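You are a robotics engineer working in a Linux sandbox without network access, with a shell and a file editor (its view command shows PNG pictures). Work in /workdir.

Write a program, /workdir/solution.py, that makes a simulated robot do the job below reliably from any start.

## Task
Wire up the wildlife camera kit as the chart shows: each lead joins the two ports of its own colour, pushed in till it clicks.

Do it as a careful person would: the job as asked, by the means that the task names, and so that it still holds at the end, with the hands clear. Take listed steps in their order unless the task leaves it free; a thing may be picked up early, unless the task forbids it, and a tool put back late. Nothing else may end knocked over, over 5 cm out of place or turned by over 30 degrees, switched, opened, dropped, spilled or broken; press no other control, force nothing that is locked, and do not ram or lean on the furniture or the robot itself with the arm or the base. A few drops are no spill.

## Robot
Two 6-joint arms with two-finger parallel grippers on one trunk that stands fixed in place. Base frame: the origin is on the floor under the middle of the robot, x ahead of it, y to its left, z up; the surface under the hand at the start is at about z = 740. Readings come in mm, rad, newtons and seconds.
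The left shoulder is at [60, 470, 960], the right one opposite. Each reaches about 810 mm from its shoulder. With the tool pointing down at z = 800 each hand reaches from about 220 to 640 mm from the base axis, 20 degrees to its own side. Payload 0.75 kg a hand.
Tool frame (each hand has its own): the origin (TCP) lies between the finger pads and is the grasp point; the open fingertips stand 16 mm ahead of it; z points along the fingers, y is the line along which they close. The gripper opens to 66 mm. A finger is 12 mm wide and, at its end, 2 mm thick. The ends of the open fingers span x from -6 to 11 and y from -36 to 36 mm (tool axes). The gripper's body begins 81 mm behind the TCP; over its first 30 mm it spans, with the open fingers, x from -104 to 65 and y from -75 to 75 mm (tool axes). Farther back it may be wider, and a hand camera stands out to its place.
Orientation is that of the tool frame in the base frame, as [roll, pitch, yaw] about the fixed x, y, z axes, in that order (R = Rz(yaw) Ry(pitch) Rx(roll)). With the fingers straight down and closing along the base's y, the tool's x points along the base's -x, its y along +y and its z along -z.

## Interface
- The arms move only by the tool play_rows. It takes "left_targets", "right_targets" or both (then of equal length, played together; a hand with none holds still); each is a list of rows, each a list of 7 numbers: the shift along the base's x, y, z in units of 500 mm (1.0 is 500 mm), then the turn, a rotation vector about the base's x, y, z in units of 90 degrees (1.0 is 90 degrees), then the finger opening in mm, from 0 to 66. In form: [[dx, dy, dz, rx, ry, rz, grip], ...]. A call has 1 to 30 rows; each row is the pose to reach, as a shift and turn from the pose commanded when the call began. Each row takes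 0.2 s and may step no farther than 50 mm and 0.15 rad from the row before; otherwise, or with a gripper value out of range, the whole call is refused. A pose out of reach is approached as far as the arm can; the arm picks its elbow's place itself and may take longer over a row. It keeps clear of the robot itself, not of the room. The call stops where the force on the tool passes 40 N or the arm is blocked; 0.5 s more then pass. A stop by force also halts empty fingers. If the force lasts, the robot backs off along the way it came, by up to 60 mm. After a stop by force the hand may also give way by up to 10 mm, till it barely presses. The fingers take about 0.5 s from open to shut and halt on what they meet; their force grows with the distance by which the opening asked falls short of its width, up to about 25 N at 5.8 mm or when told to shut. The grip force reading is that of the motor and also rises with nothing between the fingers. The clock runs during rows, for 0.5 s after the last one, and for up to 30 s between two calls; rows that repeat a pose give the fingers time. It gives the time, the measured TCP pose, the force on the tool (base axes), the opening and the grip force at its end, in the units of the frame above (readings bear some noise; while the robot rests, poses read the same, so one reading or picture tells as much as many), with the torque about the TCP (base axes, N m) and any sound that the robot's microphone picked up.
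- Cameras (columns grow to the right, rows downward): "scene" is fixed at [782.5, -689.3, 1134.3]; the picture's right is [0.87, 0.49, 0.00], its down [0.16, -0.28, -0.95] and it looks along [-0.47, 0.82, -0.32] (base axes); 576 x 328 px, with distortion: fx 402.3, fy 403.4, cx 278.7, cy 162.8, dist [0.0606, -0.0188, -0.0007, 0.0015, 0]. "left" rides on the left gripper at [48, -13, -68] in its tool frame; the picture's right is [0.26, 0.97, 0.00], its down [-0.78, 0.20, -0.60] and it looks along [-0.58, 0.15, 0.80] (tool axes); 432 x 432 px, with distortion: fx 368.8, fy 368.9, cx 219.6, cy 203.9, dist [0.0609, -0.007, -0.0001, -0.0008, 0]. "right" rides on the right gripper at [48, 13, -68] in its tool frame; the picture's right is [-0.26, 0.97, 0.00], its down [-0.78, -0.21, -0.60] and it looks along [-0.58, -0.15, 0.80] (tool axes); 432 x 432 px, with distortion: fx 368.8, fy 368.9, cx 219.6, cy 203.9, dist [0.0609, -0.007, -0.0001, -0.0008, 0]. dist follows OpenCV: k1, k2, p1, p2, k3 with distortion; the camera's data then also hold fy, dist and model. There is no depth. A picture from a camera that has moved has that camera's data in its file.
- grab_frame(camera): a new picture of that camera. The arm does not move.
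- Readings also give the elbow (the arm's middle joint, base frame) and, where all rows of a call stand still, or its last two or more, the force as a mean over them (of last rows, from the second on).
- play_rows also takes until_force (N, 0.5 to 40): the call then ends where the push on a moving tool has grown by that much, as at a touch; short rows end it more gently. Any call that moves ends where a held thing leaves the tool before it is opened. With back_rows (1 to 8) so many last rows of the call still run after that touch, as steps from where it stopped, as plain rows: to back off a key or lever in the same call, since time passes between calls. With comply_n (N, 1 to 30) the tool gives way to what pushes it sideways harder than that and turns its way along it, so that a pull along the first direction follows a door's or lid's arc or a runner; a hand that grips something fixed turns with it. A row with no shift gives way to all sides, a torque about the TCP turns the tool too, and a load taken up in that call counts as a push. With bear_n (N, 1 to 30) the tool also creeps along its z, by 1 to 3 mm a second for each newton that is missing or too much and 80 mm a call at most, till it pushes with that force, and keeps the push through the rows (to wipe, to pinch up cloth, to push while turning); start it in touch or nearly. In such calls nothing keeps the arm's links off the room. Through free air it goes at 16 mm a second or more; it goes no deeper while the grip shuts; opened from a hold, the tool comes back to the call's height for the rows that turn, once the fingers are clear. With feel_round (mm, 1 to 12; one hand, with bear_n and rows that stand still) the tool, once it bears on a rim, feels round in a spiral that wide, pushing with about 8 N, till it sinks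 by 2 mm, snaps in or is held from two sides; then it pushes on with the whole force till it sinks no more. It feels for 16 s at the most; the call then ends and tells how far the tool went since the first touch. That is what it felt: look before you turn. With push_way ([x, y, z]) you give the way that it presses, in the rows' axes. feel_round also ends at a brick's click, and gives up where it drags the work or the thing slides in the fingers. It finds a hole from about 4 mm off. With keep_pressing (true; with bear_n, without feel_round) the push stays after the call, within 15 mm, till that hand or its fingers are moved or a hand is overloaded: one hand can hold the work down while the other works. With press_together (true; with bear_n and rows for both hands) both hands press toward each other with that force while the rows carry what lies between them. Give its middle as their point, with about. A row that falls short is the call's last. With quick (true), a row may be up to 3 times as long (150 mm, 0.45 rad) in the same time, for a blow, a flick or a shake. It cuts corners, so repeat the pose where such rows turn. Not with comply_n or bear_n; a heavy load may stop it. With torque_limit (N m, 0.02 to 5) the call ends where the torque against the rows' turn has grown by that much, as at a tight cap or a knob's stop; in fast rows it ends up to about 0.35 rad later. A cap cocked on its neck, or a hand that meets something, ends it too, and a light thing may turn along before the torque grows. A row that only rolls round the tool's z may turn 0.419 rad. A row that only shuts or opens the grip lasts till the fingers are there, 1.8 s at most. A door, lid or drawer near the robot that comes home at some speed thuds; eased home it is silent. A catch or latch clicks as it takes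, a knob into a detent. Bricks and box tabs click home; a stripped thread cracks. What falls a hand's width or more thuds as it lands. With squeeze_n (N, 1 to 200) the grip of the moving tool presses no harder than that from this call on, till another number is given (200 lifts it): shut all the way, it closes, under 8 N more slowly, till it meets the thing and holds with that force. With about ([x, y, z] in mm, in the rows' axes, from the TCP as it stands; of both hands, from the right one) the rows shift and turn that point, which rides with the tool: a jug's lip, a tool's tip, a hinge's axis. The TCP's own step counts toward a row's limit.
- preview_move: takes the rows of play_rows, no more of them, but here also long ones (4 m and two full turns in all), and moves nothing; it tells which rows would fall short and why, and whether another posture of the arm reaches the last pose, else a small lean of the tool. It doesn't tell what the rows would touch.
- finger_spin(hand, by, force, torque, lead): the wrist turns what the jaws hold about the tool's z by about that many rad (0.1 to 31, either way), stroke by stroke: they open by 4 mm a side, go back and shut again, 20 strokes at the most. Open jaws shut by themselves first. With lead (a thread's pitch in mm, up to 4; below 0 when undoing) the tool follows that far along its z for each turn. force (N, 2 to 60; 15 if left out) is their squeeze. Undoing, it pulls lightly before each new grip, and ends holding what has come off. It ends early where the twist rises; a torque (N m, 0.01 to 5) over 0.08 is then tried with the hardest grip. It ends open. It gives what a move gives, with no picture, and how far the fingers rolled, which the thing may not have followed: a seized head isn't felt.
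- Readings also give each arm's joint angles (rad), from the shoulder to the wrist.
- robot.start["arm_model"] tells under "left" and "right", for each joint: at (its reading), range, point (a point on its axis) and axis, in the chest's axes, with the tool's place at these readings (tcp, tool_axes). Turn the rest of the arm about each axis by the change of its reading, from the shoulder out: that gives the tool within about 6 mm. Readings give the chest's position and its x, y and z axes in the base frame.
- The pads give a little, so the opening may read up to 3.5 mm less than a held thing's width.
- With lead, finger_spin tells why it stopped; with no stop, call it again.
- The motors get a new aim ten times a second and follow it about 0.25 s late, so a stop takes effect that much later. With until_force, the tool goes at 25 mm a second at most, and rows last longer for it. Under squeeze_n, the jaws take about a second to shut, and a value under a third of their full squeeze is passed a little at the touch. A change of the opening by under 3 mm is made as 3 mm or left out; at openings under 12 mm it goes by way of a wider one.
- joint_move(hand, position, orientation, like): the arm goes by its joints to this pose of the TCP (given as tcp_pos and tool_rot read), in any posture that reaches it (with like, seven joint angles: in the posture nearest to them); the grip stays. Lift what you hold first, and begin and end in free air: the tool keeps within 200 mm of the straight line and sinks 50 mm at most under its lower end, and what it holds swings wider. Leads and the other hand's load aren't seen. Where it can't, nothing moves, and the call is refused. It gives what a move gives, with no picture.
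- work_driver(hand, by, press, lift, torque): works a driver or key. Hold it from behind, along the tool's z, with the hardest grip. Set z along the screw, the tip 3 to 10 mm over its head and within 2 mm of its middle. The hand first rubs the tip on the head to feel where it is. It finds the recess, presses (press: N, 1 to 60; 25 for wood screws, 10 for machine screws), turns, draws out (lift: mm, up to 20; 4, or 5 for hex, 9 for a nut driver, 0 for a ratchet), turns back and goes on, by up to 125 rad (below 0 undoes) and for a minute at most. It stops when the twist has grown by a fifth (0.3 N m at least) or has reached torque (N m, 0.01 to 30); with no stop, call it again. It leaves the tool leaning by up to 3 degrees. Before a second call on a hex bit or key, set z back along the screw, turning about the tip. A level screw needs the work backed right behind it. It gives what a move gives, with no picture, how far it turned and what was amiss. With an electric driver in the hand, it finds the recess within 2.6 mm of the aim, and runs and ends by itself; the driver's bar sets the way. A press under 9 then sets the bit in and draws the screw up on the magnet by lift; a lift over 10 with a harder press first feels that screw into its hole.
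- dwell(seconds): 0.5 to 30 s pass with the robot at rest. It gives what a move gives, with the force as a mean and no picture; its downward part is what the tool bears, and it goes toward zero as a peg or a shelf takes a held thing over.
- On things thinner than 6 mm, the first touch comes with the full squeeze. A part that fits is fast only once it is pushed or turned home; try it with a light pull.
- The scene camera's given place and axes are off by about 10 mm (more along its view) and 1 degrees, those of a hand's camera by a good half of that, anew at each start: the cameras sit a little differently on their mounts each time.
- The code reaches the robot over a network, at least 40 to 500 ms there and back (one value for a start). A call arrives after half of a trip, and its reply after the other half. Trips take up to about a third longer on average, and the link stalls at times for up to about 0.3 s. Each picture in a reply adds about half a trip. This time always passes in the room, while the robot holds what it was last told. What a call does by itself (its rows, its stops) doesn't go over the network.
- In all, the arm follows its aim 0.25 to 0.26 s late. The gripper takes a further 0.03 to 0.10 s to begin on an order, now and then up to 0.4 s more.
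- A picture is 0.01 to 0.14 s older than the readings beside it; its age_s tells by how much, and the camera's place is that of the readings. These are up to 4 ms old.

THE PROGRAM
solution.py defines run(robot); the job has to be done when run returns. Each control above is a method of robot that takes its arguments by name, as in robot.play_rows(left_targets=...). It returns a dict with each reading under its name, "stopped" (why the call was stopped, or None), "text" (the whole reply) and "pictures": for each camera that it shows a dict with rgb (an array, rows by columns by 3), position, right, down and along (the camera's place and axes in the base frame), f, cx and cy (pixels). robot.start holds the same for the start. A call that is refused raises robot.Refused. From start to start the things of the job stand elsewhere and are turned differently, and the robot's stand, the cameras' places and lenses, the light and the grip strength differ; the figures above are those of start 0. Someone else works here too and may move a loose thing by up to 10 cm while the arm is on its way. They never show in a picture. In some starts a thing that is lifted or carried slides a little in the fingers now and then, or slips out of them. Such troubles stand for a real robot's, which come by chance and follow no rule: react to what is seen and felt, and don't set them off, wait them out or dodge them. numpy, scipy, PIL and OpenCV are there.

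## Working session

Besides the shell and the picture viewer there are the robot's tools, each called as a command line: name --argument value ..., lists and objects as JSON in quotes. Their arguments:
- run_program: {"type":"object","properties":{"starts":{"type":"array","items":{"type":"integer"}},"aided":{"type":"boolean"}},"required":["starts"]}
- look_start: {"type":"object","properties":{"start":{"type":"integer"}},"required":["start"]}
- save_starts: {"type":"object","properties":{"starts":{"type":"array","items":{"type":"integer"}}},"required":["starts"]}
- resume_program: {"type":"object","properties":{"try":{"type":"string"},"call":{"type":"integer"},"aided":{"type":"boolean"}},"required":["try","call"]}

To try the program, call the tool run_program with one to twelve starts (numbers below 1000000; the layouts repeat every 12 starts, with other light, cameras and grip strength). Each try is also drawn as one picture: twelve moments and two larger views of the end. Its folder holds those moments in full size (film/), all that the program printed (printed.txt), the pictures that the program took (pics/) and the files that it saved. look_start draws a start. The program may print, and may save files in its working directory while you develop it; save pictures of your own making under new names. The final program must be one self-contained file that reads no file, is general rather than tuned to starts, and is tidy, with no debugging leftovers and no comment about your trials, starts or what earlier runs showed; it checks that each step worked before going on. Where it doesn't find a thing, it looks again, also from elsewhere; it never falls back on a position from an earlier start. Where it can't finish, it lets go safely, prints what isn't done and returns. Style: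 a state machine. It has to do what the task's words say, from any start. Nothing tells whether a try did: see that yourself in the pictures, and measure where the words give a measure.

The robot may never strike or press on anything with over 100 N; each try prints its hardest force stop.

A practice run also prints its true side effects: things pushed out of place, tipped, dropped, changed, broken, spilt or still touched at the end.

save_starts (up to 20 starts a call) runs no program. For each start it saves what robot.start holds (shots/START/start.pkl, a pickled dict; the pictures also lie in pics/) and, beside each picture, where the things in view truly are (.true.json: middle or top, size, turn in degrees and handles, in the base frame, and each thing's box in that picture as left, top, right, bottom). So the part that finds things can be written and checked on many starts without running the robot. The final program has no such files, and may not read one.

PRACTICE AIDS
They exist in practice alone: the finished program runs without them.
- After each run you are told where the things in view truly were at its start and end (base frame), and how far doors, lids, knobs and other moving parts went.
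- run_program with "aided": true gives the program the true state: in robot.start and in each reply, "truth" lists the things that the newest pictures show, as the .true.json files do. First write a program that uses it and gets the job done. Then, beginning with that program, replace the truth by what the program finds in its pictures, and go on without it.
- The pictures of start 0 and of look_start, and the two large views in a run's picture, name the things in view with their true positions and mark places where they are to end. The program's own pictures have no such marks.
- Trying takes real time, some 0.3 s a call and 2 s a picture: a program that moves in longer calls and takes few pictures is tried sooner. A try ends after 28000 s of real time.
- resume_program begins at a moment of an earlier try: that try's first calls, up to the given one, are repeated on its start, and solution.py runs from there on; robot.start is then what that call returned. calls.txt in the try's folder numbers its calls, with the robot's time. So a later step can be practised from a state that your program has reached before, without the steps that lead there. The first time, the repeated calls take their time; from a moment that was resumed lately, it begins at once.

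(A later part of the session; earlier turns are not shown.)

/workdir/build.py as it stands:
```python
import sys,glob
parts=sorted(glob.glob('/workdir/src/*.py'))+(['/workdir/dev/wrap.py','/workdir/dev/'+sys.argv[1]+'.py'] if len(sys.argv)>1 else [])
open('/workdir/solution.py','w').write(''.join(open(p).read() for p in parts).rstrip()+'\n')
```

```bash
cd /workdir && wc -l src/*.py && python3 build.py full && ls dev && awk 'length>110' src/*.py | head
```

```text
   134 src/10_geometry.py
   376 src/20_vision.py
   284 src/30_hand.py
   174 src/40_site.py
   161 src/50_room.py
   420 src/55_plans.py
   688 src/60_job.py
  2237 total
a1.py
a10.py
a11.py
a12.py
a13.py
a14.py
a15.py
a16.py
a17.py
a18.py
a19.py
a2.py
a20.py
a21.py
a22.py
a23.py
a24.py
a25.py
a26.py
a27.py
a3.py
a4.py
a5.py
a6.py
a7.py
a8.py
a9.py
alt.py
b1.py
b2.py
b3.py
b4.py
b5.py
ba_006_start0.pkl
ba_006_start18.pkl
ba_006_start3.pkl
base.py
c1.py
c2.py
c3.py
c4.py
c5.py
c6.py
cam.py
corn.py
devices.py
draw.py
e11.py
e12.py
e5.py
e6.py
e7.py
e8.py
e9.py
ed.py
exp1.py
exp2.py
exp3.py
exp4.py
full.py
kin.py
last.py
lg.sh
lib.py
mov.py
obs_006_start0.pkl
obs_006_start18.pkl
obs_006_start3.pkl
ortho.py
p1.py
p2.py
pics.py
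q48.py
q49.py
q50.py
replan.py
rr.py
s1.py
seq.py
sheet.py
sm.py
spring.py
survey.py
v1.py
v2.py
vis.py
wrap.py
x1.py
```

```bash
cd /workdir && cat src/55_plans.py
```

```text
# ---------------------------------------------------------------------------------- planning

PAD = np.array([3.0, 0.0, 9.0])  # where the fingers bear on a plug, in the tool frame
TIP_HEIGHT = 3.0  # of the fingertips over the underside of a plug
BODY_GAP = 25.0  # between the fingers as they come down over a plug
CABLE_GAP = 17.0  # and over a cable
HOVER = 42.0
LEAST_MARGIN = 2.0
STIFF_LENGTH = 70.0  # a plug this near to where its cable is held turns with the fingers
MOST_PUSH = 30.0  # N
LOOP_DEPTH = 0.42  # how far a lead that is plugged in at both ends bows out, as a share of its span
TAIL = grid((-25, -33), (-3, 3), [0])  # the boot and the stiff end of the cable

# Ways of holding a plug to push it in: the fingers' tilt, their place along the body, the cost.
GRIPS = sorted(((math.radians(tilt), along, cost + 0.06 * abs(along + 3))
                for tilt, cost in ((20, 0), (10, 0.3), (30, 0.5), (0, 0.9), (39, 1.6), (46, 2.6))
                for along in (-3, -8, 3, 9)), key=lambda grip: grip[2])
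# By how much the hand may be rolled and skewed against a lying plug, which the fingers then set square.
TWISTS = np.radians(((0, 0), (8, 0), (-8, 0), (0, 14), (0, -14), (16, 0), (-16, 0)))
# Ways of entering a port: the roll about the pin, the slant of the first touch, and the cost.
ENTRIES = sorted(((math.radians(roll), math.radians(slant), 0.04 * abs(roll) + 0.1 * abs(slant))
                  for roll in range(-45, 46, 15) for slant in (0, 15, -15)), key=lambda entry: entry[2])

Entry = namedtuple("Entry", "roll slant cost")
End = namedtuple("End", "plug ports")  # a loose plug and the ports that it may go to
# The handle is the frame of a plug or of a stretch of cable, and the grip is the tool in that
# frame. The goal is a port, or the pose in which the handle is to be put down.
Plan = namedtuple("Plan", "hand handle grip goal cost tether", defaults=[None])


def opening_for(grip, gap):
    """The opening that leaves this gap across a handle, which may lie askew between the fingers."""
    skew = abs(grip.R[0, 1])
    return (gap + 10 * skew) / math.sqrt(1 - skew ** 2)


def fingertips(grip, gap):
    half = opening_for(grip, gap) / 2
    return grip(grid((-1.3, 8.6), (-half, half), [16]))


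@functools.lru_cache(maxsize=None)
def grip_pose(tilt, along, roll=0.0, skew=0.0, height=TIP_HEIGHT):
    """The tool in the frame of a plug that it grips."""
    tool = Pose(R=turn([roll, 0, 0]) @ tool_axes(skew, tilt))
    lowest = height - 6 * abs(roll) - BODY[2]
    return tool.moved([along - tool(PAD)[0], -tool(PAD)[1], lowest - fingertips(tool, BODY_GAP)[:, 2].min()])


def pinch_pose(tilt, skew):
    """The tool in the frame of a stretch of cable, with its fingertips on the table."""
    tool = Pose(R=tool_axes(skew, tilt))
    tips = fingertips(tool, CABLE_GAP)
    return tool.moved([*-tips.mean(0)[:2], TABLE_Z - CABLE_Z - tips[:, 2].min()])


def squared(grip):
    """A grip after the shut fingers have set the plug or the cable square between them."""
    along, across = unit(grip.R[0] * [1, 0, 1]), [0, np.sign(grip.R[1, 1]), 0]
    axes = np.column_stack([along, across, np.cross(along, across)])
    return Pose(grip.inverse().p * [1, 0, 1], axes).inverse()


@functools.lru_cache(maxsize=None)
def loose_grips(by_cable):
    """The grips for merely moving a lead, each with its cost, the cheapest first."""
    grips = []
    for tilt, half in grid(np.radians((0, 15, -15, 30, -30, 42)), (0, math.pi)):
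        cost = abs(tilt - 0.1) + half / 10
        if by_cable:
            grips += [(cost + 1.3 * abs(skew), pinch_pose(tilt, half + skew))
                      for skew in np.radians((0, 25, -25, 45, -45, 60, -60))]
        else:
            twists = np.radians(grid((0, 10, -10, 20, -20), (0, 14, -14, 28, -28)))
            places = grid((-2, -8, 4, 10), (TIP_HEIGHT, 7.0))
            for (roll, skew), (along, height) in itertools.product(twists, places):
                extra = 4 * abs(roll) + 2.5 * abs(skew) + abs(along + 2) / 20 + (height - TIP_HEIGHT) / 3
                grips.append((cost + extra, grip_pose(tilt, along, roll, half + skew, height)))
    return sorted(grips, key=lambda pair: pair[0])


def approaches_to_lying(plug, grip, aimed):
    """Tool poses for a grip on a plug that may be tipped, the best first.

    The fingers follow its pitch if they can. They set it flat, unless it stands so far on an edge
    that they would merely clamp it there.
    """
    def rating(tool):
        _, y, z = plug.R.T @ tool.R[:, 1]
        return abs(wrap(4 * math.atan2(z, y))) / 4 > 0.4, round(abs(tool.R[2, 1] - aimed.R[2, 1]) / 0.22)

    shifts = [shift for shift in (0, 3, -3) if abs(grip(PAD)[0] + shift) < 10.5]
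    tools = [righted(plug, share).stepped([shift, 0, 5 * abs(roll)], [roll, 0, 0]) @ grip
             for shift, share, roll in grid(shifts, (1, 0.5, 0), (0, 0.22, -0.22, 0.44, -0.44))]
    return sorted(tools, key=rating)


def approaches_to_plugged(plug, grip, aimed):
    """Tool poses for a grip on a plug that can turn in its port, the nearest to that aimed at first."""
    tools = [plug.stepped([0, 0, 0], [roll, 0, 0]) @ grip for roll in np.arange(-3, 4) / 10]
    return sorted(tools, key=lambda tool: np.linalg.norm(aimed.way_to(tool)[3:]))


def hover_pose(tool, height=HOVER):
    return tool.stepped([0, 0, -height])


def entering(colour, depth, roll, slant=0.0):
    """A plug in its port's frame, with the tip that deep; a slant fades as the pin goes in."""
    slant *= np.clip(1 - depth / (0.35 * PIN[colour]), 0, 1)
    return Pose(R=level(slant)).stepped([depth - BODY[0] - PIN[colour], 0, 0], [roll, 0, 0])


def roll_of(plug):
    return math.atan2(plug.R[2, 1], plug.R[2, 2])


def holding_depth(colour):
    """From this depth on a plug stays in its port without the hand."""
    return 0.55 * PIN[colour]


def tightness(margin):
    return math.inf if margin < LEAST_MARGIN else max(0.0, 20 / (margin + 1) - 1.25)


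def winding(hand, tool, heading):
    """The cost of turning a lead so far that it loops, between a pose and an unwound heading."""
    return 5 * max(0.0, abs(hand.chain.heading(hand.chain.inverse(tool)) - heading) - 2.5)


def repeats(failures, hand, tool):
    """How many plans that did not work out had this hand near this pose."""
    ways = [(plan.handle @ plan.grip).way_to(tool) for plan in failures if plan.hand is hand]
    return sum(np.linalg.norm(way / np.repeat([25, 0.22], 3)) < 1 for way in ways)


def cheapest(plans):
    return min(filter(None, plans), key=lambda plan: plan.cost, default=None)


def trailed(end, spot, length):
    """An end after the point of its lead that is this far from it has been drawn to a spot."""
    if end is None or distance(end.plug.p, spot) < length + 10:
        return end
    return End(pointing(spot, end.plug.p).stepped([length, 0, 0]).at_height(LYING_Z), end.ports)


class PortPlanner:
    """Chooses hands, grips and postures that reach the ports and keep clear of the plugs in them."""

    def __init__(self, site, hands):
        self.site, self.hands = site, hands
        self.room = Room(site)
        self.known_grips = {}

    def stroke(self, room, hand, port, held, depths, roll, slant=0.0):
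        """The leeway of a hand at these depths of its plug, up to the first that is too tight."""
        margins = []
        for depth in depths:
            tool = self.site.pose_of(port) @ entering(port.colour, depth, roll, slant) @ held.inverse()
            margins.append(room.leeway(hand, tool, 0, held(TAIL)))
            if margins[-1] < LEAST_MARGIN:
                break
        return margins

    def weakness(self, hand, port):
        """By how much a hand falls short of the hardest push that a port may need."""
        return max(0.0, MOST_PUSH - hand.chain.most_push(port.p, self.site.frame.R[:, 0]))

    def entry(self, hand, port, held, limit=math.inf):
        """The best way into a port for a plug held like this, or None."""
        best, pin = Entry(None, None, limit), PIN[port.colour]
        for roll, slant, cost in ENTRIES:
            cost += self.weakness(hand, port) / 3
            if cost >= best.cost:
                break
            depths = (-5, 0.35 * pin, holding_depth(port.colour) + 1, pin)
            margins = self.stroke(self.room, hand, port, held, depths, roll, slant)
            # Where the hand has no room to push the plug home, it takes a second grip.
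            cost += min(tightness(min(margins)), tightness(min(margins[:3])) + 5)
            if cost < best.cost:
                best = Entry(roll, slant, cost)
        return best if best.cost < limit else None

    def grips_for(self, port):
        """The hands and grips that serve for a port, each with what it costs more than the best."""
        if port not in self.known_grips:
            least, found = math.inf, []
            for (tilt, along, cost), hand in itertools.product(GRIPS, self.hands):
                entry = self.entry(hand, port, grip_pose(tilt, along).inverse(), least + 6 - cost)
                if entry:
                    found.append((cost + entry.cost, hand, tilt, along))
                    least = min(least, cost + entry.cost)
            self.known_grips[port] = sorted(((cost - least, *grip) for cost, *grip in found),
                                            key=lambda grip: grip[0])
        return self.known_grips[port]

    def grasp_cost(self, hand, handle, grip, gap=BODY_GAP, room=None):
        room, opening = room or self.room, opening_for(grip, gap)
        margin = room.leeway(hand, handle @ grip, opening)
        if margin >= LEAST_MARGIN:
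            margin = min(margin, room.leeway(hand, hover_pose(handle @ grip), opening))
        return tightness(margin - 1)

    def regrip(self, port, failures):
        """The best way to take hold of a plug that is part way in, or None."""
        room, pin, plans = Room(self.site, port), PIN[port.colour], []
        depth = port.plug([BODY[0] + pin, 0, 0])[0]
        depths = np.linspace(min(depth, pin), pin, 5)
        # The plug is square, and the fingers turn it a little about its pin as they shut.
        rolls = [(roll_of(port.plug) + quarter + twist, 4 * abs(twist))
                 for quarter, twist in np.radians(grid((0, 90, -90), (0, 15, -15)))]
        for (roll, extra), (tilt, along, cost), hand in itertools.product(rolls, GRIPS, self.hands):
            if abs(roll) > 1:
                continue
            plug = self.site.pose_of(port) @ entering(port.colour, depth, roll)
            grip = grip_pose(tilt, along, height=0.0)
            cost += abs(roll) + extra + self.grasp_cost(hand, plug, grip, room=room)
            if cost < math.inf:
                margins = self.stroke(room, hand, port, grip.inverse(), depths, roll)
                clear = [margin for margin in margins if margin >= LEAST_MARGIN]
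                if len(clear) > 1:
                    cost += tightness(min(clear)) + 6 * (len(depths) - len(clear)) + self.weakness(hand, port)
                    cost += 2.5 * repeats(failures, hand, plug @ grip)
                    plans.append(Plan(hand, plug, grip, port, cost))
        return cheapest(plans)


class LeadPlanner:
    """Chooses how to take up a lying lead, or to move it to where that can be done.

    The cost of a plan counts in how hard the loose ends will be to take up afterwards.
    """

    def __init__(self, planner, colour, cable, clutter, failures):
        self.planner, self.site, self.hands = planner, planner.site, planner.hands
        self.colour, self.cable, self.clutter = colour, cable, clutter
        self.failures = failures  # plans that did not work out
        self.burdens = {}
        self.anchor = next((port for port in self.site.ports_of(colour) if port.plug), None)
        middle = self.site.frame.local(np.mean([port.p for port in self.site.row], 0))[1]
        spots = self.site.frame(grid(np.arange(-62, -171, -27), middle + np.arange(-420, 421, 35), [0]))
        self.spots = spots[spots[:, 0] > PLATE_X + 50]
        self.loops = [(Pose((a.p + b.p) / 2, level(self.site.yaw)),
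                       np.array([LOOP_DEPTH * SPAN[a.colour], distance(a.p, b.p) / 2]))
                      for a, b in map(self.site.ports_of, COLOURS) if a.plug and b.plug]

    def tether(self, length=0.0):
        """What holds back a hand that has the lead at this length from its loose end, if anything."""
        return self.anchor and Tether(self.tail_of(self.anchor), SPAN[self.colour] - 25 - length)

    def tail_of(self, port):
        return self.site.pose_of(port)([-40, 0, 0])

    def sprung_heading(self, port, spot):
        """The heading to which a plug at a spot springs if its other end is in a port."""
        out = self.site.yaw + math.pi
        return out + 1.5 * wrap(pointing(self.tail_of(port), spot).heading - out)

    def penned(self, spot, port):
        """Whether a spot lies in the loop of a finished lead, and the port to go to, if any, does not.

        Lifted out of there, the lead would hook round the other one.
        """
        def within(point, middle, half):
            return np.sum(np.abs(middle.local(point)[:2] / half) ** 2.5) < 1

        return any(within(spot, *loop) and not (port and within(port.p, *loop)) for loop in self.loops)

    def grasp_cost(self, hand, handle, grip, gap=BODY_GAP, port=None):
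        """Counts in whether the like has failed, and other leads round the handle or under the fingers."""
        cost, tool = self.planner.grasp_cost(hand, handle, grip, gap), handle @ grip
        if cost == math.inf:
            return cost
        cost += 8.5 * self.penned(handle.p, port) + 1.5 * repeats(self.failures, hand, tool)
        tips = handle(fingertips(grip, gap))
        below = Pose(tips.mean(0), level(tool.heading))
        reach = below.local(tool(grid((-8, 12), [0], [-2])))[:, 0]
        x, y, _ = below.local(self.clutter).T
        between = abs(y) < opening_for(grip, gap) / 2 + 4
        under = between & (x > min(*reach, -5) - 2) & (x < max(*reach, 5) + 2)
        return cost + min(1.0, under.sum() / 8) * (3.5 if tips[:, 2].min() < TABLE_Z + 6 else 1.5)

    def pick(self, end, limit, twists=TWISTS, count=None):
        """The best way to take a lying plug to a port, or None."""
        best = Plan(None, None, None, None, limit)
        for port in end.ports:
            grips = self.planner.grips_for(port)[:count]
            for (cost, hand, tilt, along), twist in itertools.product(grips, twists):
                cost, grip = cost + 6 * np.abs(twist).sum(), grip_pose(tilt, along, *twist)
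                if cost < best.cost:
                    cost += self.grasp_cost(hand, end.plug, grip, port=port)
                if cost < best.cost:
                    cost += winding(hand, end.plug @ grip, self.site.yaw)
                    best = cheapest([best, Plan(hand, end.plug, grip, port, cost)])
        return best if best.hand else None

    def burden(self, end):
        """How hard it will be to get a plug from where it lies to its port."""
        if end is None:
            return 0.0
        key = (*np.round(end.plug.p), round(end.plug.heading, 2), *end.ports)
        if key not in self.burdens:
            pick = self.pick(end, 5, TWISTS[:1], 8)
            grips = (grip_pose(0, -3, 0, half) for half in (0, math.pi))
            plain = (self.grasp_cost(hand, end.plug, grip) < 1 for grip in grips for hand in self.hands)
            self.burdens[key] = pick.cost if pick else 6.0 if any(plain) else 10.0
        return self.burdens[key]

    def sprung_burden(self, end, port):
        """The same for a plug whose other end is in a port, so that the cable will turn it a little."""
        spring = wrap(self.sprung_heading(port, end.plug.p) - end.plug.heading) / 2
        return np.mean([self.burden(End(end.plug.stepped([0, 0, 0], [0, 0, spring + swing]), end.ports))
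                        for swing in (-0.35, 0.35)])

    def take_up(self, end, other, limit):
        """The best way to take one end to its port, or None."""
        cost, port = 0.0, end.ports[0]
        if other:
            # Slack in the springy cable may push the other plug about.
            cost = max(0, SPAN[self.colour] - distance(port.p, other.plug.p)) / 120
            cost += self.sprung_burden(trailed(other, self.tail_of(port), SPAN[self.colour] - 35), port)
            # An end near the plate goes first, so that its cable can be bent away by the other end.
            cost += 5.0 * self.planner.room.near_plate(other.ports[0])
        plan = self.pick(end, limit - cost)
        return plan and plan._replace(cost=plan.cost + cost)

    def holds(self, hand, options, gap, limit):
        """The cheapest few of these (cost, handle, grip, ...) that a hand can take, with their full costs."""
        found, limit = [], min(limit, 14)
        for cost, handle, grip, *rest in options:
            if cost >= (found[2][0] if len(found) > 2 else limit):
                break
            cost += self.grasp_cost(hand, handle, grip, gap)
            if cost < limit:
                found = sorted(found + [(cost, handle, grip, *rest)], key=lambda hold: hold[0])
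        return found[:3]

    def drops(self, end, other, length=0.0):
        """(cost, handle, end, other end) for places to put down a lead that is held this far from a plug.

        The less its springy cable is bent and pushed together, the better, above all for a lead
        that ends near the plate: with a kink in it, its cable would stand out against that.
        """
        plug, drops = end.plug, []
        give = 50 if any(map(self.planner.room.near_plate, self.site.ports_of(self.colour))) else 120
        root = (other.plug.p if other else self.tail_of(self.anchor) if self.anchor
                else plug([-SPAN[self.colour], 0, 0]))
        bend = wrap(plug.heading - pointing(root, plug.p).heading)
        for spot in self.spots:
            after = trailed(other, spot, SPAN[self.colour] - length)
            natural = (self.sprung_heading(self.anchor, spot) if self.anchor
                       else pointing(root, spot).heading + bend * (after is other))
            drawn = distance(spot, plug.p) > length + 40
            trailing = [wrap(pointing(spot, plug.p).heading - natural)] if drawn else []
            for swing in np.radians((0, 30, -30, 60, -60, 100, -100)) if length < STIFF_LENGTH else trailing:
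                handle = Pose(spot, level(natural + swing)).at_height(CABLE_Z if length else LYING_Z)
                place = handle.stepped([length, 0, 0]).at_height(LYING_Z)
                depth, (x, y, _) = self.site.frame.local(place.p)[0], np.abs(place.local(self.clutter)).T
                cost = (distance(place.p, plug.p) / 150 + abs(swing) * (2.0 if self.anchor else 0.7)
                        + max(0, distance(root, plug.p) - distance(root, place.p)) / give
                        + min(2.0, ((x < 32) & (y < 22)).sum() / 20) + max(0, -135 - depth) / 50)
                if depth > -180 and np.linalg.norm(plug.way_to(place) / np.repeat([30, 0.4], 3)) > 1:
                    drops.append((cost, handle, End(place, end.ports), after))
        return sorted(drops, key=lambda drop: drop[0])

    def best_drop(self, hand, q, grip, drops, tether, limit):
        """The cost and the handle's pose of the best of these drops, for a hand that starts at q."""
        best, heading = (limit, None), hand.chain.heading(q)
        for cost, handle, end, other in drops:
            if cost >= best[0]:
                break
            if tether and distance(handle.p, tether.anchor) > tether.length - 25:
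                continue
            cost += self.planner.grasp_cost(hand, handle, grip)
            if cost < best[0] and self.planner.room.gap(end.plug(plug_points(self.colour))) > 15:
                cost += winding(hand, handle @ grip, heading) + self.burden(other)
                if cost < best[0]:
                    cost += self.sprung_burden(end, self.anchor) if self.anchor else self.burden(end)
                    best = min(best, (cost, handle), key=lambda pair: pair[0])
        return best

    def shift(self, end, other, limit):
        """The best way to take a plug by its body and put it down elsewhere, or None.

        That may also serve to draw the other end out of a bad place.
        """
        best, drops = Plan(None, None, None, None, limit), self.drops(end, other)
        options = [(cost, end.plug, grip) for cost, grip in loose_grips(False)]
        for hand in self.hands:
            for cost, _, grip in self.holds(hand, options, BODY_GAP, best.cost):
                extra, place = self.best_drop(hand, hand.chain.inverse(end.plug @ grip), squared(grip), drops,
                                              self.tether(), best.cost - cost)
                if place:
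                    best = Plan(hand, end.plug, grip, place, cost + extra, self.tether())
        return best if best.hand else None

    def tow(self, end, other, limit, sure=True):
        """The best way to pinch the cable behind a plug and draw it to a better place, or None.

        Unless the plug is sure to be the lead's end, the cable is drawn no farther from its other end.
        """
        best = Plan(None, None, None, None, limit)
        options = sorted(((cost + length / 100, piece, grip, length)
                          for piece, length in list(follow_cable(self.cable, end.plug))[1::2]
                          for cost, grip in loose_grips(True)), key=lambda option: option[0])
        for hand in self.hands:
            for cost, piece, grip, length in self.holds(hand, options, CABLE_GAP, best.cost):
                tether = self.tether(length)
                if tether:
                    now = distance(piece.p, tether.anchor) + 25
                    tether = Tether(tether.anchor, max(now, tether.length) if sure else now)
                extra, place = self.best_drop(hand, hand.chain.inverse(piece @ grip), squared(grip),
                                              self.drops(end, other, length), tether, best.cost - cost)
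                if place:
                    best = Plan(hand, piece, grip, place, cost + extra, tether)
        return best if best.hand else None
```

run_program --starts '[60,61,62,63,67,70]' --aided true

```text
start 60: the program ran to its end; ended at 1021 s after 577 calls; force stops 0; side effects: none; picture: runs/050_start60/film.png
truly, at the start (base frame, mm): blue lead middle [337.0, -89.0, 744.0]; blue plug middle [224.0, 20.0, 747.0], turned -47.0 degrees; blue plug middle [450.0, -197.0, 747.0], turned -44.0 degrees; yellow lead middle [371.0, -44.0, 743.0]; yellow plug middle [228.0, 116.0, 747.0], turned -55.0 degrees; yellow plug middle [515.0, -204.0, 747.0], turned -48.0 degrees; red lead middle [365.0, 113.0, 744.0]; red plug middle [258.0, 239.0, 747.0], turned -53.0 degrees; red plug middle [474.0, -10.0, 747.0], turned -56.0 degrees; green lead middle [497.0, 3.0, 743.0]; green plug middle [363.0, 161.0, 747.0], turned -58.0 degrees; green plug middle [638.0, -149.0, 747.0], turned -50.0 degrees; wiring chart middle [641.0, 300.0, 873.0], turned -34.0 degrees
truly, at the end (base frame, mm): blue lead middle [451.0, -43.0, 765.0]; blue plug middle [452.0, 66.0, 776.0], turned 127.0 degrees; blue plug middle [563.0, -45.0, 776.0], turned -80.0 degrees; yellow lead middle [243.0, 140.0, 760.0]; yellow plug middle [229.0, 300.0, 776.0], turned 135.0 degrees; yellow plug middle [393.0, 137.0, 776.0], turned 76.0 degrees; red lead middle [308.0, 98.0, 767.0]; red plug middle [318.0, 211.0, 776.0], turned -42.0 degrees; red plug middle [426.0, 105.0, 776.0], turned -127.0 degrees; green lead middle [507.0, -117.0, 755.0]; green plug middle [484.0, 33.0, 776.0], turned 56.0 degrees; green plug middle [652.0, -133.0, 776.0], turned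 -99.0 degrees
setbacks 1
calls 577 sim 1021 real 1473 s cpu 172

start 61: the program ran to its end; ended at 852 s after 482 calls; force stops 0; side effects: none; picture: runs/050_start61/film.png
truly, at the start (base frame, mm): blue lead middle [355.0, -93.0, 744.0]; blue plug middle [466.0, -203.0, 747.0], turned -45.0 degrees; yellow lead middle [438.0, -96.0, 743.0]; yellow plug middle [285.0, 55.0, 747.0], turned -51.0 degrees; yellow plug middle [591.0, -247.0, 747.0], turned -45.0 degrees; red lead middle [391.0, 5.0, 744.0]; red plug middle [275.0, 123.0, 747.0], turned -44.0 degrees; red plug middle [507.0, -112.0, 747.0], turned -49.0 degrees; green lead middle [415.0, 66.0, 743.0]; green plug middle [262.0, 204.0, 747.0], turned -49.0 degrees; green plug middle [569.0, -73.0, 747.0], turned -46.0 degrees
truly, at the end (base frame, mm): blue lead middle [451.0, -44.0, 765.0]; blue plug middle [452.0, 66.0, 776.0], turned 71.0 degrees; blue plug middle [563.0, -45.0, 776.0], turned -53.0 degrees; yellow lead middle [246.0, 139.0, 757.0]; yellow plug middle [229.0, 300.0, 776.0], turned 135.0 degrees; yellow plug middle [393.0, 137.0, 776.0], turned 4.0 degrees; red lead middle [309.0, 99.0, 763.0]; red plug middle [318.0, 212.0, 776.0], turned 135.0 degrees; red plug middle [425.0, 104.0, 776.0], turned -44.0 degrees; green lead middle [503.0, -117.0, 757.0]; green plug middle [484.0, 33.0, 776.0], turned -25.0 degrees; green plug middle [652.0, -133.0, 776.0], turned 140.0 degrees
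setbacks 0
calls 482 sim 851 real 1245 s cpu 139

start 62: the program ran to its end; ended at 889 s after 498 calls; force stops 6, the hardest at 40 N; side effects: none; picture: runs/050_start62/film.png
truly, at the start (base frame, mm): blue lead middle [361.0, -27.0, 744.0]; blue plug middle [250.0, 84.0, 747.0], turned -49.0 degrees; blue plug middle [472.0, -138.0, 747.0], turned -45.0 degrees; yellow lead middle [317.0, 149.0, 743.0]; yellow plug middle [211.0, 333.0, 747.0], turned -66.0 degrees; yellow plug middle [424.0, -36.0, 747.0], turned -65.0 degrees; red lead middle [349.0, 106.0, 746.0]; red plug middle [218.0, 206.0, 747.0], turned -83.0 degrees; red plug middle [483.0, 9.0, 747.0], turned -49.0 degrees; green lead middle [389.0, 92.0, 743.0]; green plug middle [254.0, 240.0, 748.0], turned -33.0 degrees; green plug middle [515.0, -66.0, 747.0], turned -53.0 degrees
truly, at the end (base frame, mm): blue lead middle [450.0, 28.0, 765.0]; blue plug middle [452.0, 137.0, 776.0], turned 132.0 degrees; blue plug middle [563.0, 25.0, 776.0], turned -147.0 degrees; yellow lead middle [245.0, 213.0, 760.0]; yellow plug middle [230.0, 371.0, 776.0], turned -45.0 degrees; yellow plug middle [392.0, 207.0, 776.0], turned -45.0 degrees; red lead middle [310.0, 169.0, 762.0]; red plug middle [317.0, 282.0, 776.0], turned -47.0 degrees; red plug middle [425.0, 174.0, 776.0], turned -45.0 degrees; green lead middle [500.0, -41.0, 756.0]; green plug middle [484.0, 104.0, 776.0], turned -34.0 degrees; green plug middle [651.0, -62.0, 776.0], turned 142.0 degrees
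setbacks 1
calls 498 sim 889 real 1375 s cpu 194

start 63: the program ran to its end; ended at 981 s after 487 calls; force stops 0; side effects: none; picture: runs/050_start63/film.png
truly, at the start (base frame, mm): blue lead middle [309.0, 36.0, 744.0]; blue plug middle [424.0, 142.0, 747.0], turned -141.0 degrees; blue plug middle [194.0, -71.0, 747.0], turned -137.0 degrees; yellow lead middle [465.0, 12.0, 744.0]; yellow plug middle [596.0, 182.0, 747.0], turned -134.0 degrees; yellow plug middle [337.0, -160.0, 748.0], turned -129.0 degrees; red lead middle [332.0, -45.0, 744.0]; red plug middle [456.0, 64.0, 747.0], turned -137.0 degrees; red plug middle [208.0, -154.0, 747.0], turned -142.0 degrees; green lead middle [382.0, -88.0, 743.0]; green plug middle [529.0, 55.0, 747.0], turned -139.0 degrees; green plug middle [231.0, -227.0, 747.0], turned -138.0 degrees; wiring chart middle [608.0, -397.0, 873.0], turned -141.0 degrees
truly, at the end (base frame, mm): blue lead middle [310.0, -97.0, 767.0]; blue plug middle [420.0, -99.0, 777.0], turned 64.0 degrees; blue plug middle [309.0, -210.0, 776.0], turned 46.0 degrees; yellow lead middle [504.0, 118.0, 757.0]; yellow plug middle [654.0, 124.0, 776.0], turned 41.0 degrees; yellow plug middle [490.0, -39.0, 776.0], turned -138.0 degrees; red lead middle [450.0, 44.0, 769.0]; red plug middle [566.0, 36.0, 776.0], turned 45.0 degrees; red plug middle [458.0, -72.0, 776.0], turned 45.0 degrees; green lead middle [240.0, -146.0, 757.0]; green plug middle [387.0, -131.0, 776.0], turned -127.0 degrees; green plug middle [220.0, -298.0, 776.0], turned 46.0 degrees; wiring chart middle [608.0, -397.0, 873.0], turned -141.0 degrees
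setbacks 0
calls 487 sim 981 real 1383 s cpu 154

start 67: the program ran to its end; ended at 768 s after 497 calls; force stops 0; side effects: none; picture: runs/050_start67/film.png
truly, at the start (base frame, mm): blue lead middle [318.0, -77.0, 744.0]; blue plug middle [204.0, 31.0, 747.0], turned -47.0 degrees; blue plug middle [432.0, -185.0, 747.0], turned -43.0 degrees; yellow lead middle [373.0, -76.0, 743.0]; yellow plug middle [227.0, 81.0, 747.0], turned -53.0 degrees; yellow plug middle [520.0, -233.0, 747.0], turned -47.0 degrees; red lead middle [361.0, 8.0, 744.0]; red plug middle [241.0, 121.0, 747.0], turned -38.0 degrees; red plug middle [476.0, -110.0, 747.0], turned -47.0 degrees; green lead middle [435.0, -14.0, 743.0]; green plug middle [316.0, 156.0, 747.0], turned 125.0 degrees; green plug middle [550.0, -187.0, 747.0], turned 109.0 degrees; wiring chart middle [613.0, 373.0, 873.0], turned -40.0 degrees
truly, at the end (base frame, mm): blue lead middle [451.0, -43.0, 766.0]; blue plug middle [453.0, 66.0, 776.0], turned -148.0 degrees; blue plug middle [563.0, -45.0, 776.0], turned 139.0 degrees; yellow lead middle [246.0, 139.0, 757.0]; yellow plug middle [230.0, 300.0, 776.0], turned 135.0 degrees; yellow plug middle [393.0, 137.0, 776.0], turned 140.0 degrees; red lead middle [311.0, 98.0, 760.0]; red plug middle [318.0, 212.0, 776.0], turned -45.0 degrees; red plug middle [425.0, 104.0, 776.0], turned -45.0 degrees; green lead middle [502.0, -112.0, 757.0]; green plug middle [485.0, 34.0, 776.0], turned -42.0 degrees; green plug middle [652.0, -133.0, 776.0], turned 143.0 degrees; wiring chart middle [613.0, 373.0, 873.0], turned -40.0 degrees
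setbacks 0
calls 497 sim 768 real 1186 s cpu 134

start 70: the program ran to its end; ended at 888 s after 559 calls; force stops 0; side effects: none; picture: runs/050_start70/film.png
truly, at the start (base frame, mm): blue lead middle [387.0, -132.0, 744.0]; blue plug middle [268.0, -30.0, 747.0], turned -44.0 degrees; blue plug middle [505.0, -235.0, 747.0], turned -41.0 degrees; yellow lead middle [307.0, 87.0, 743.0]; yellow plug middle [201.0, 268.0, 747.0], turned -63.0 degrees; yellow plug middle [407.0, -99.0, 747.0], turned -66.0 degrees; red lead middle [347.0, 50.0, 745.0]; red plug middle [228.0, 165.0, 747.0], turned -65.0 degrees; red plug middle [455.0, -72.0, 747.0], turned -17.0 degrees; green lead middle [436.0, 12.0, 743.0]; green plug middle [313.0, 179.0, 747.0], turned -60.0 degrees; green plug middle [559.0, -154.0, 747.0], turned -57.0 degrees
truly, at the end (base frame, mm): blue lead middle [451.0, -44.0, 766.0]; blue plug middle [452.0, 66.0, 776.0], turned -13.0 degrees; blue plug middle [564.0, -45.0, 776.0], turned 33.0 degrees; yellow lead middle [249.0, 141.0, 758.0]; yellow plug middle [230.0, 300.0, 776.0], turned 135.0 degrees; yellow plug middle [393.0, 137.0, 776.0], turned 144.0 degrees; red lead middle [310.0, 95.0, 767.0]; red plug middle [318.0, 212.0, 776.0], turned 135.0 degrees; red plug middle [425.0, 105.0, 776.0], turned 135.0 degrees; green lead middle [503.0, -118.0, 757.0]; green plug middle [485.0, 34.0, 776.0], turned -15.0 degrees; green plug middle [651.0, -134.0, 776.0], turned -137.0 degrees
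setbacks 0
calls 559 sim 888 real 1330 s cpu 170
```

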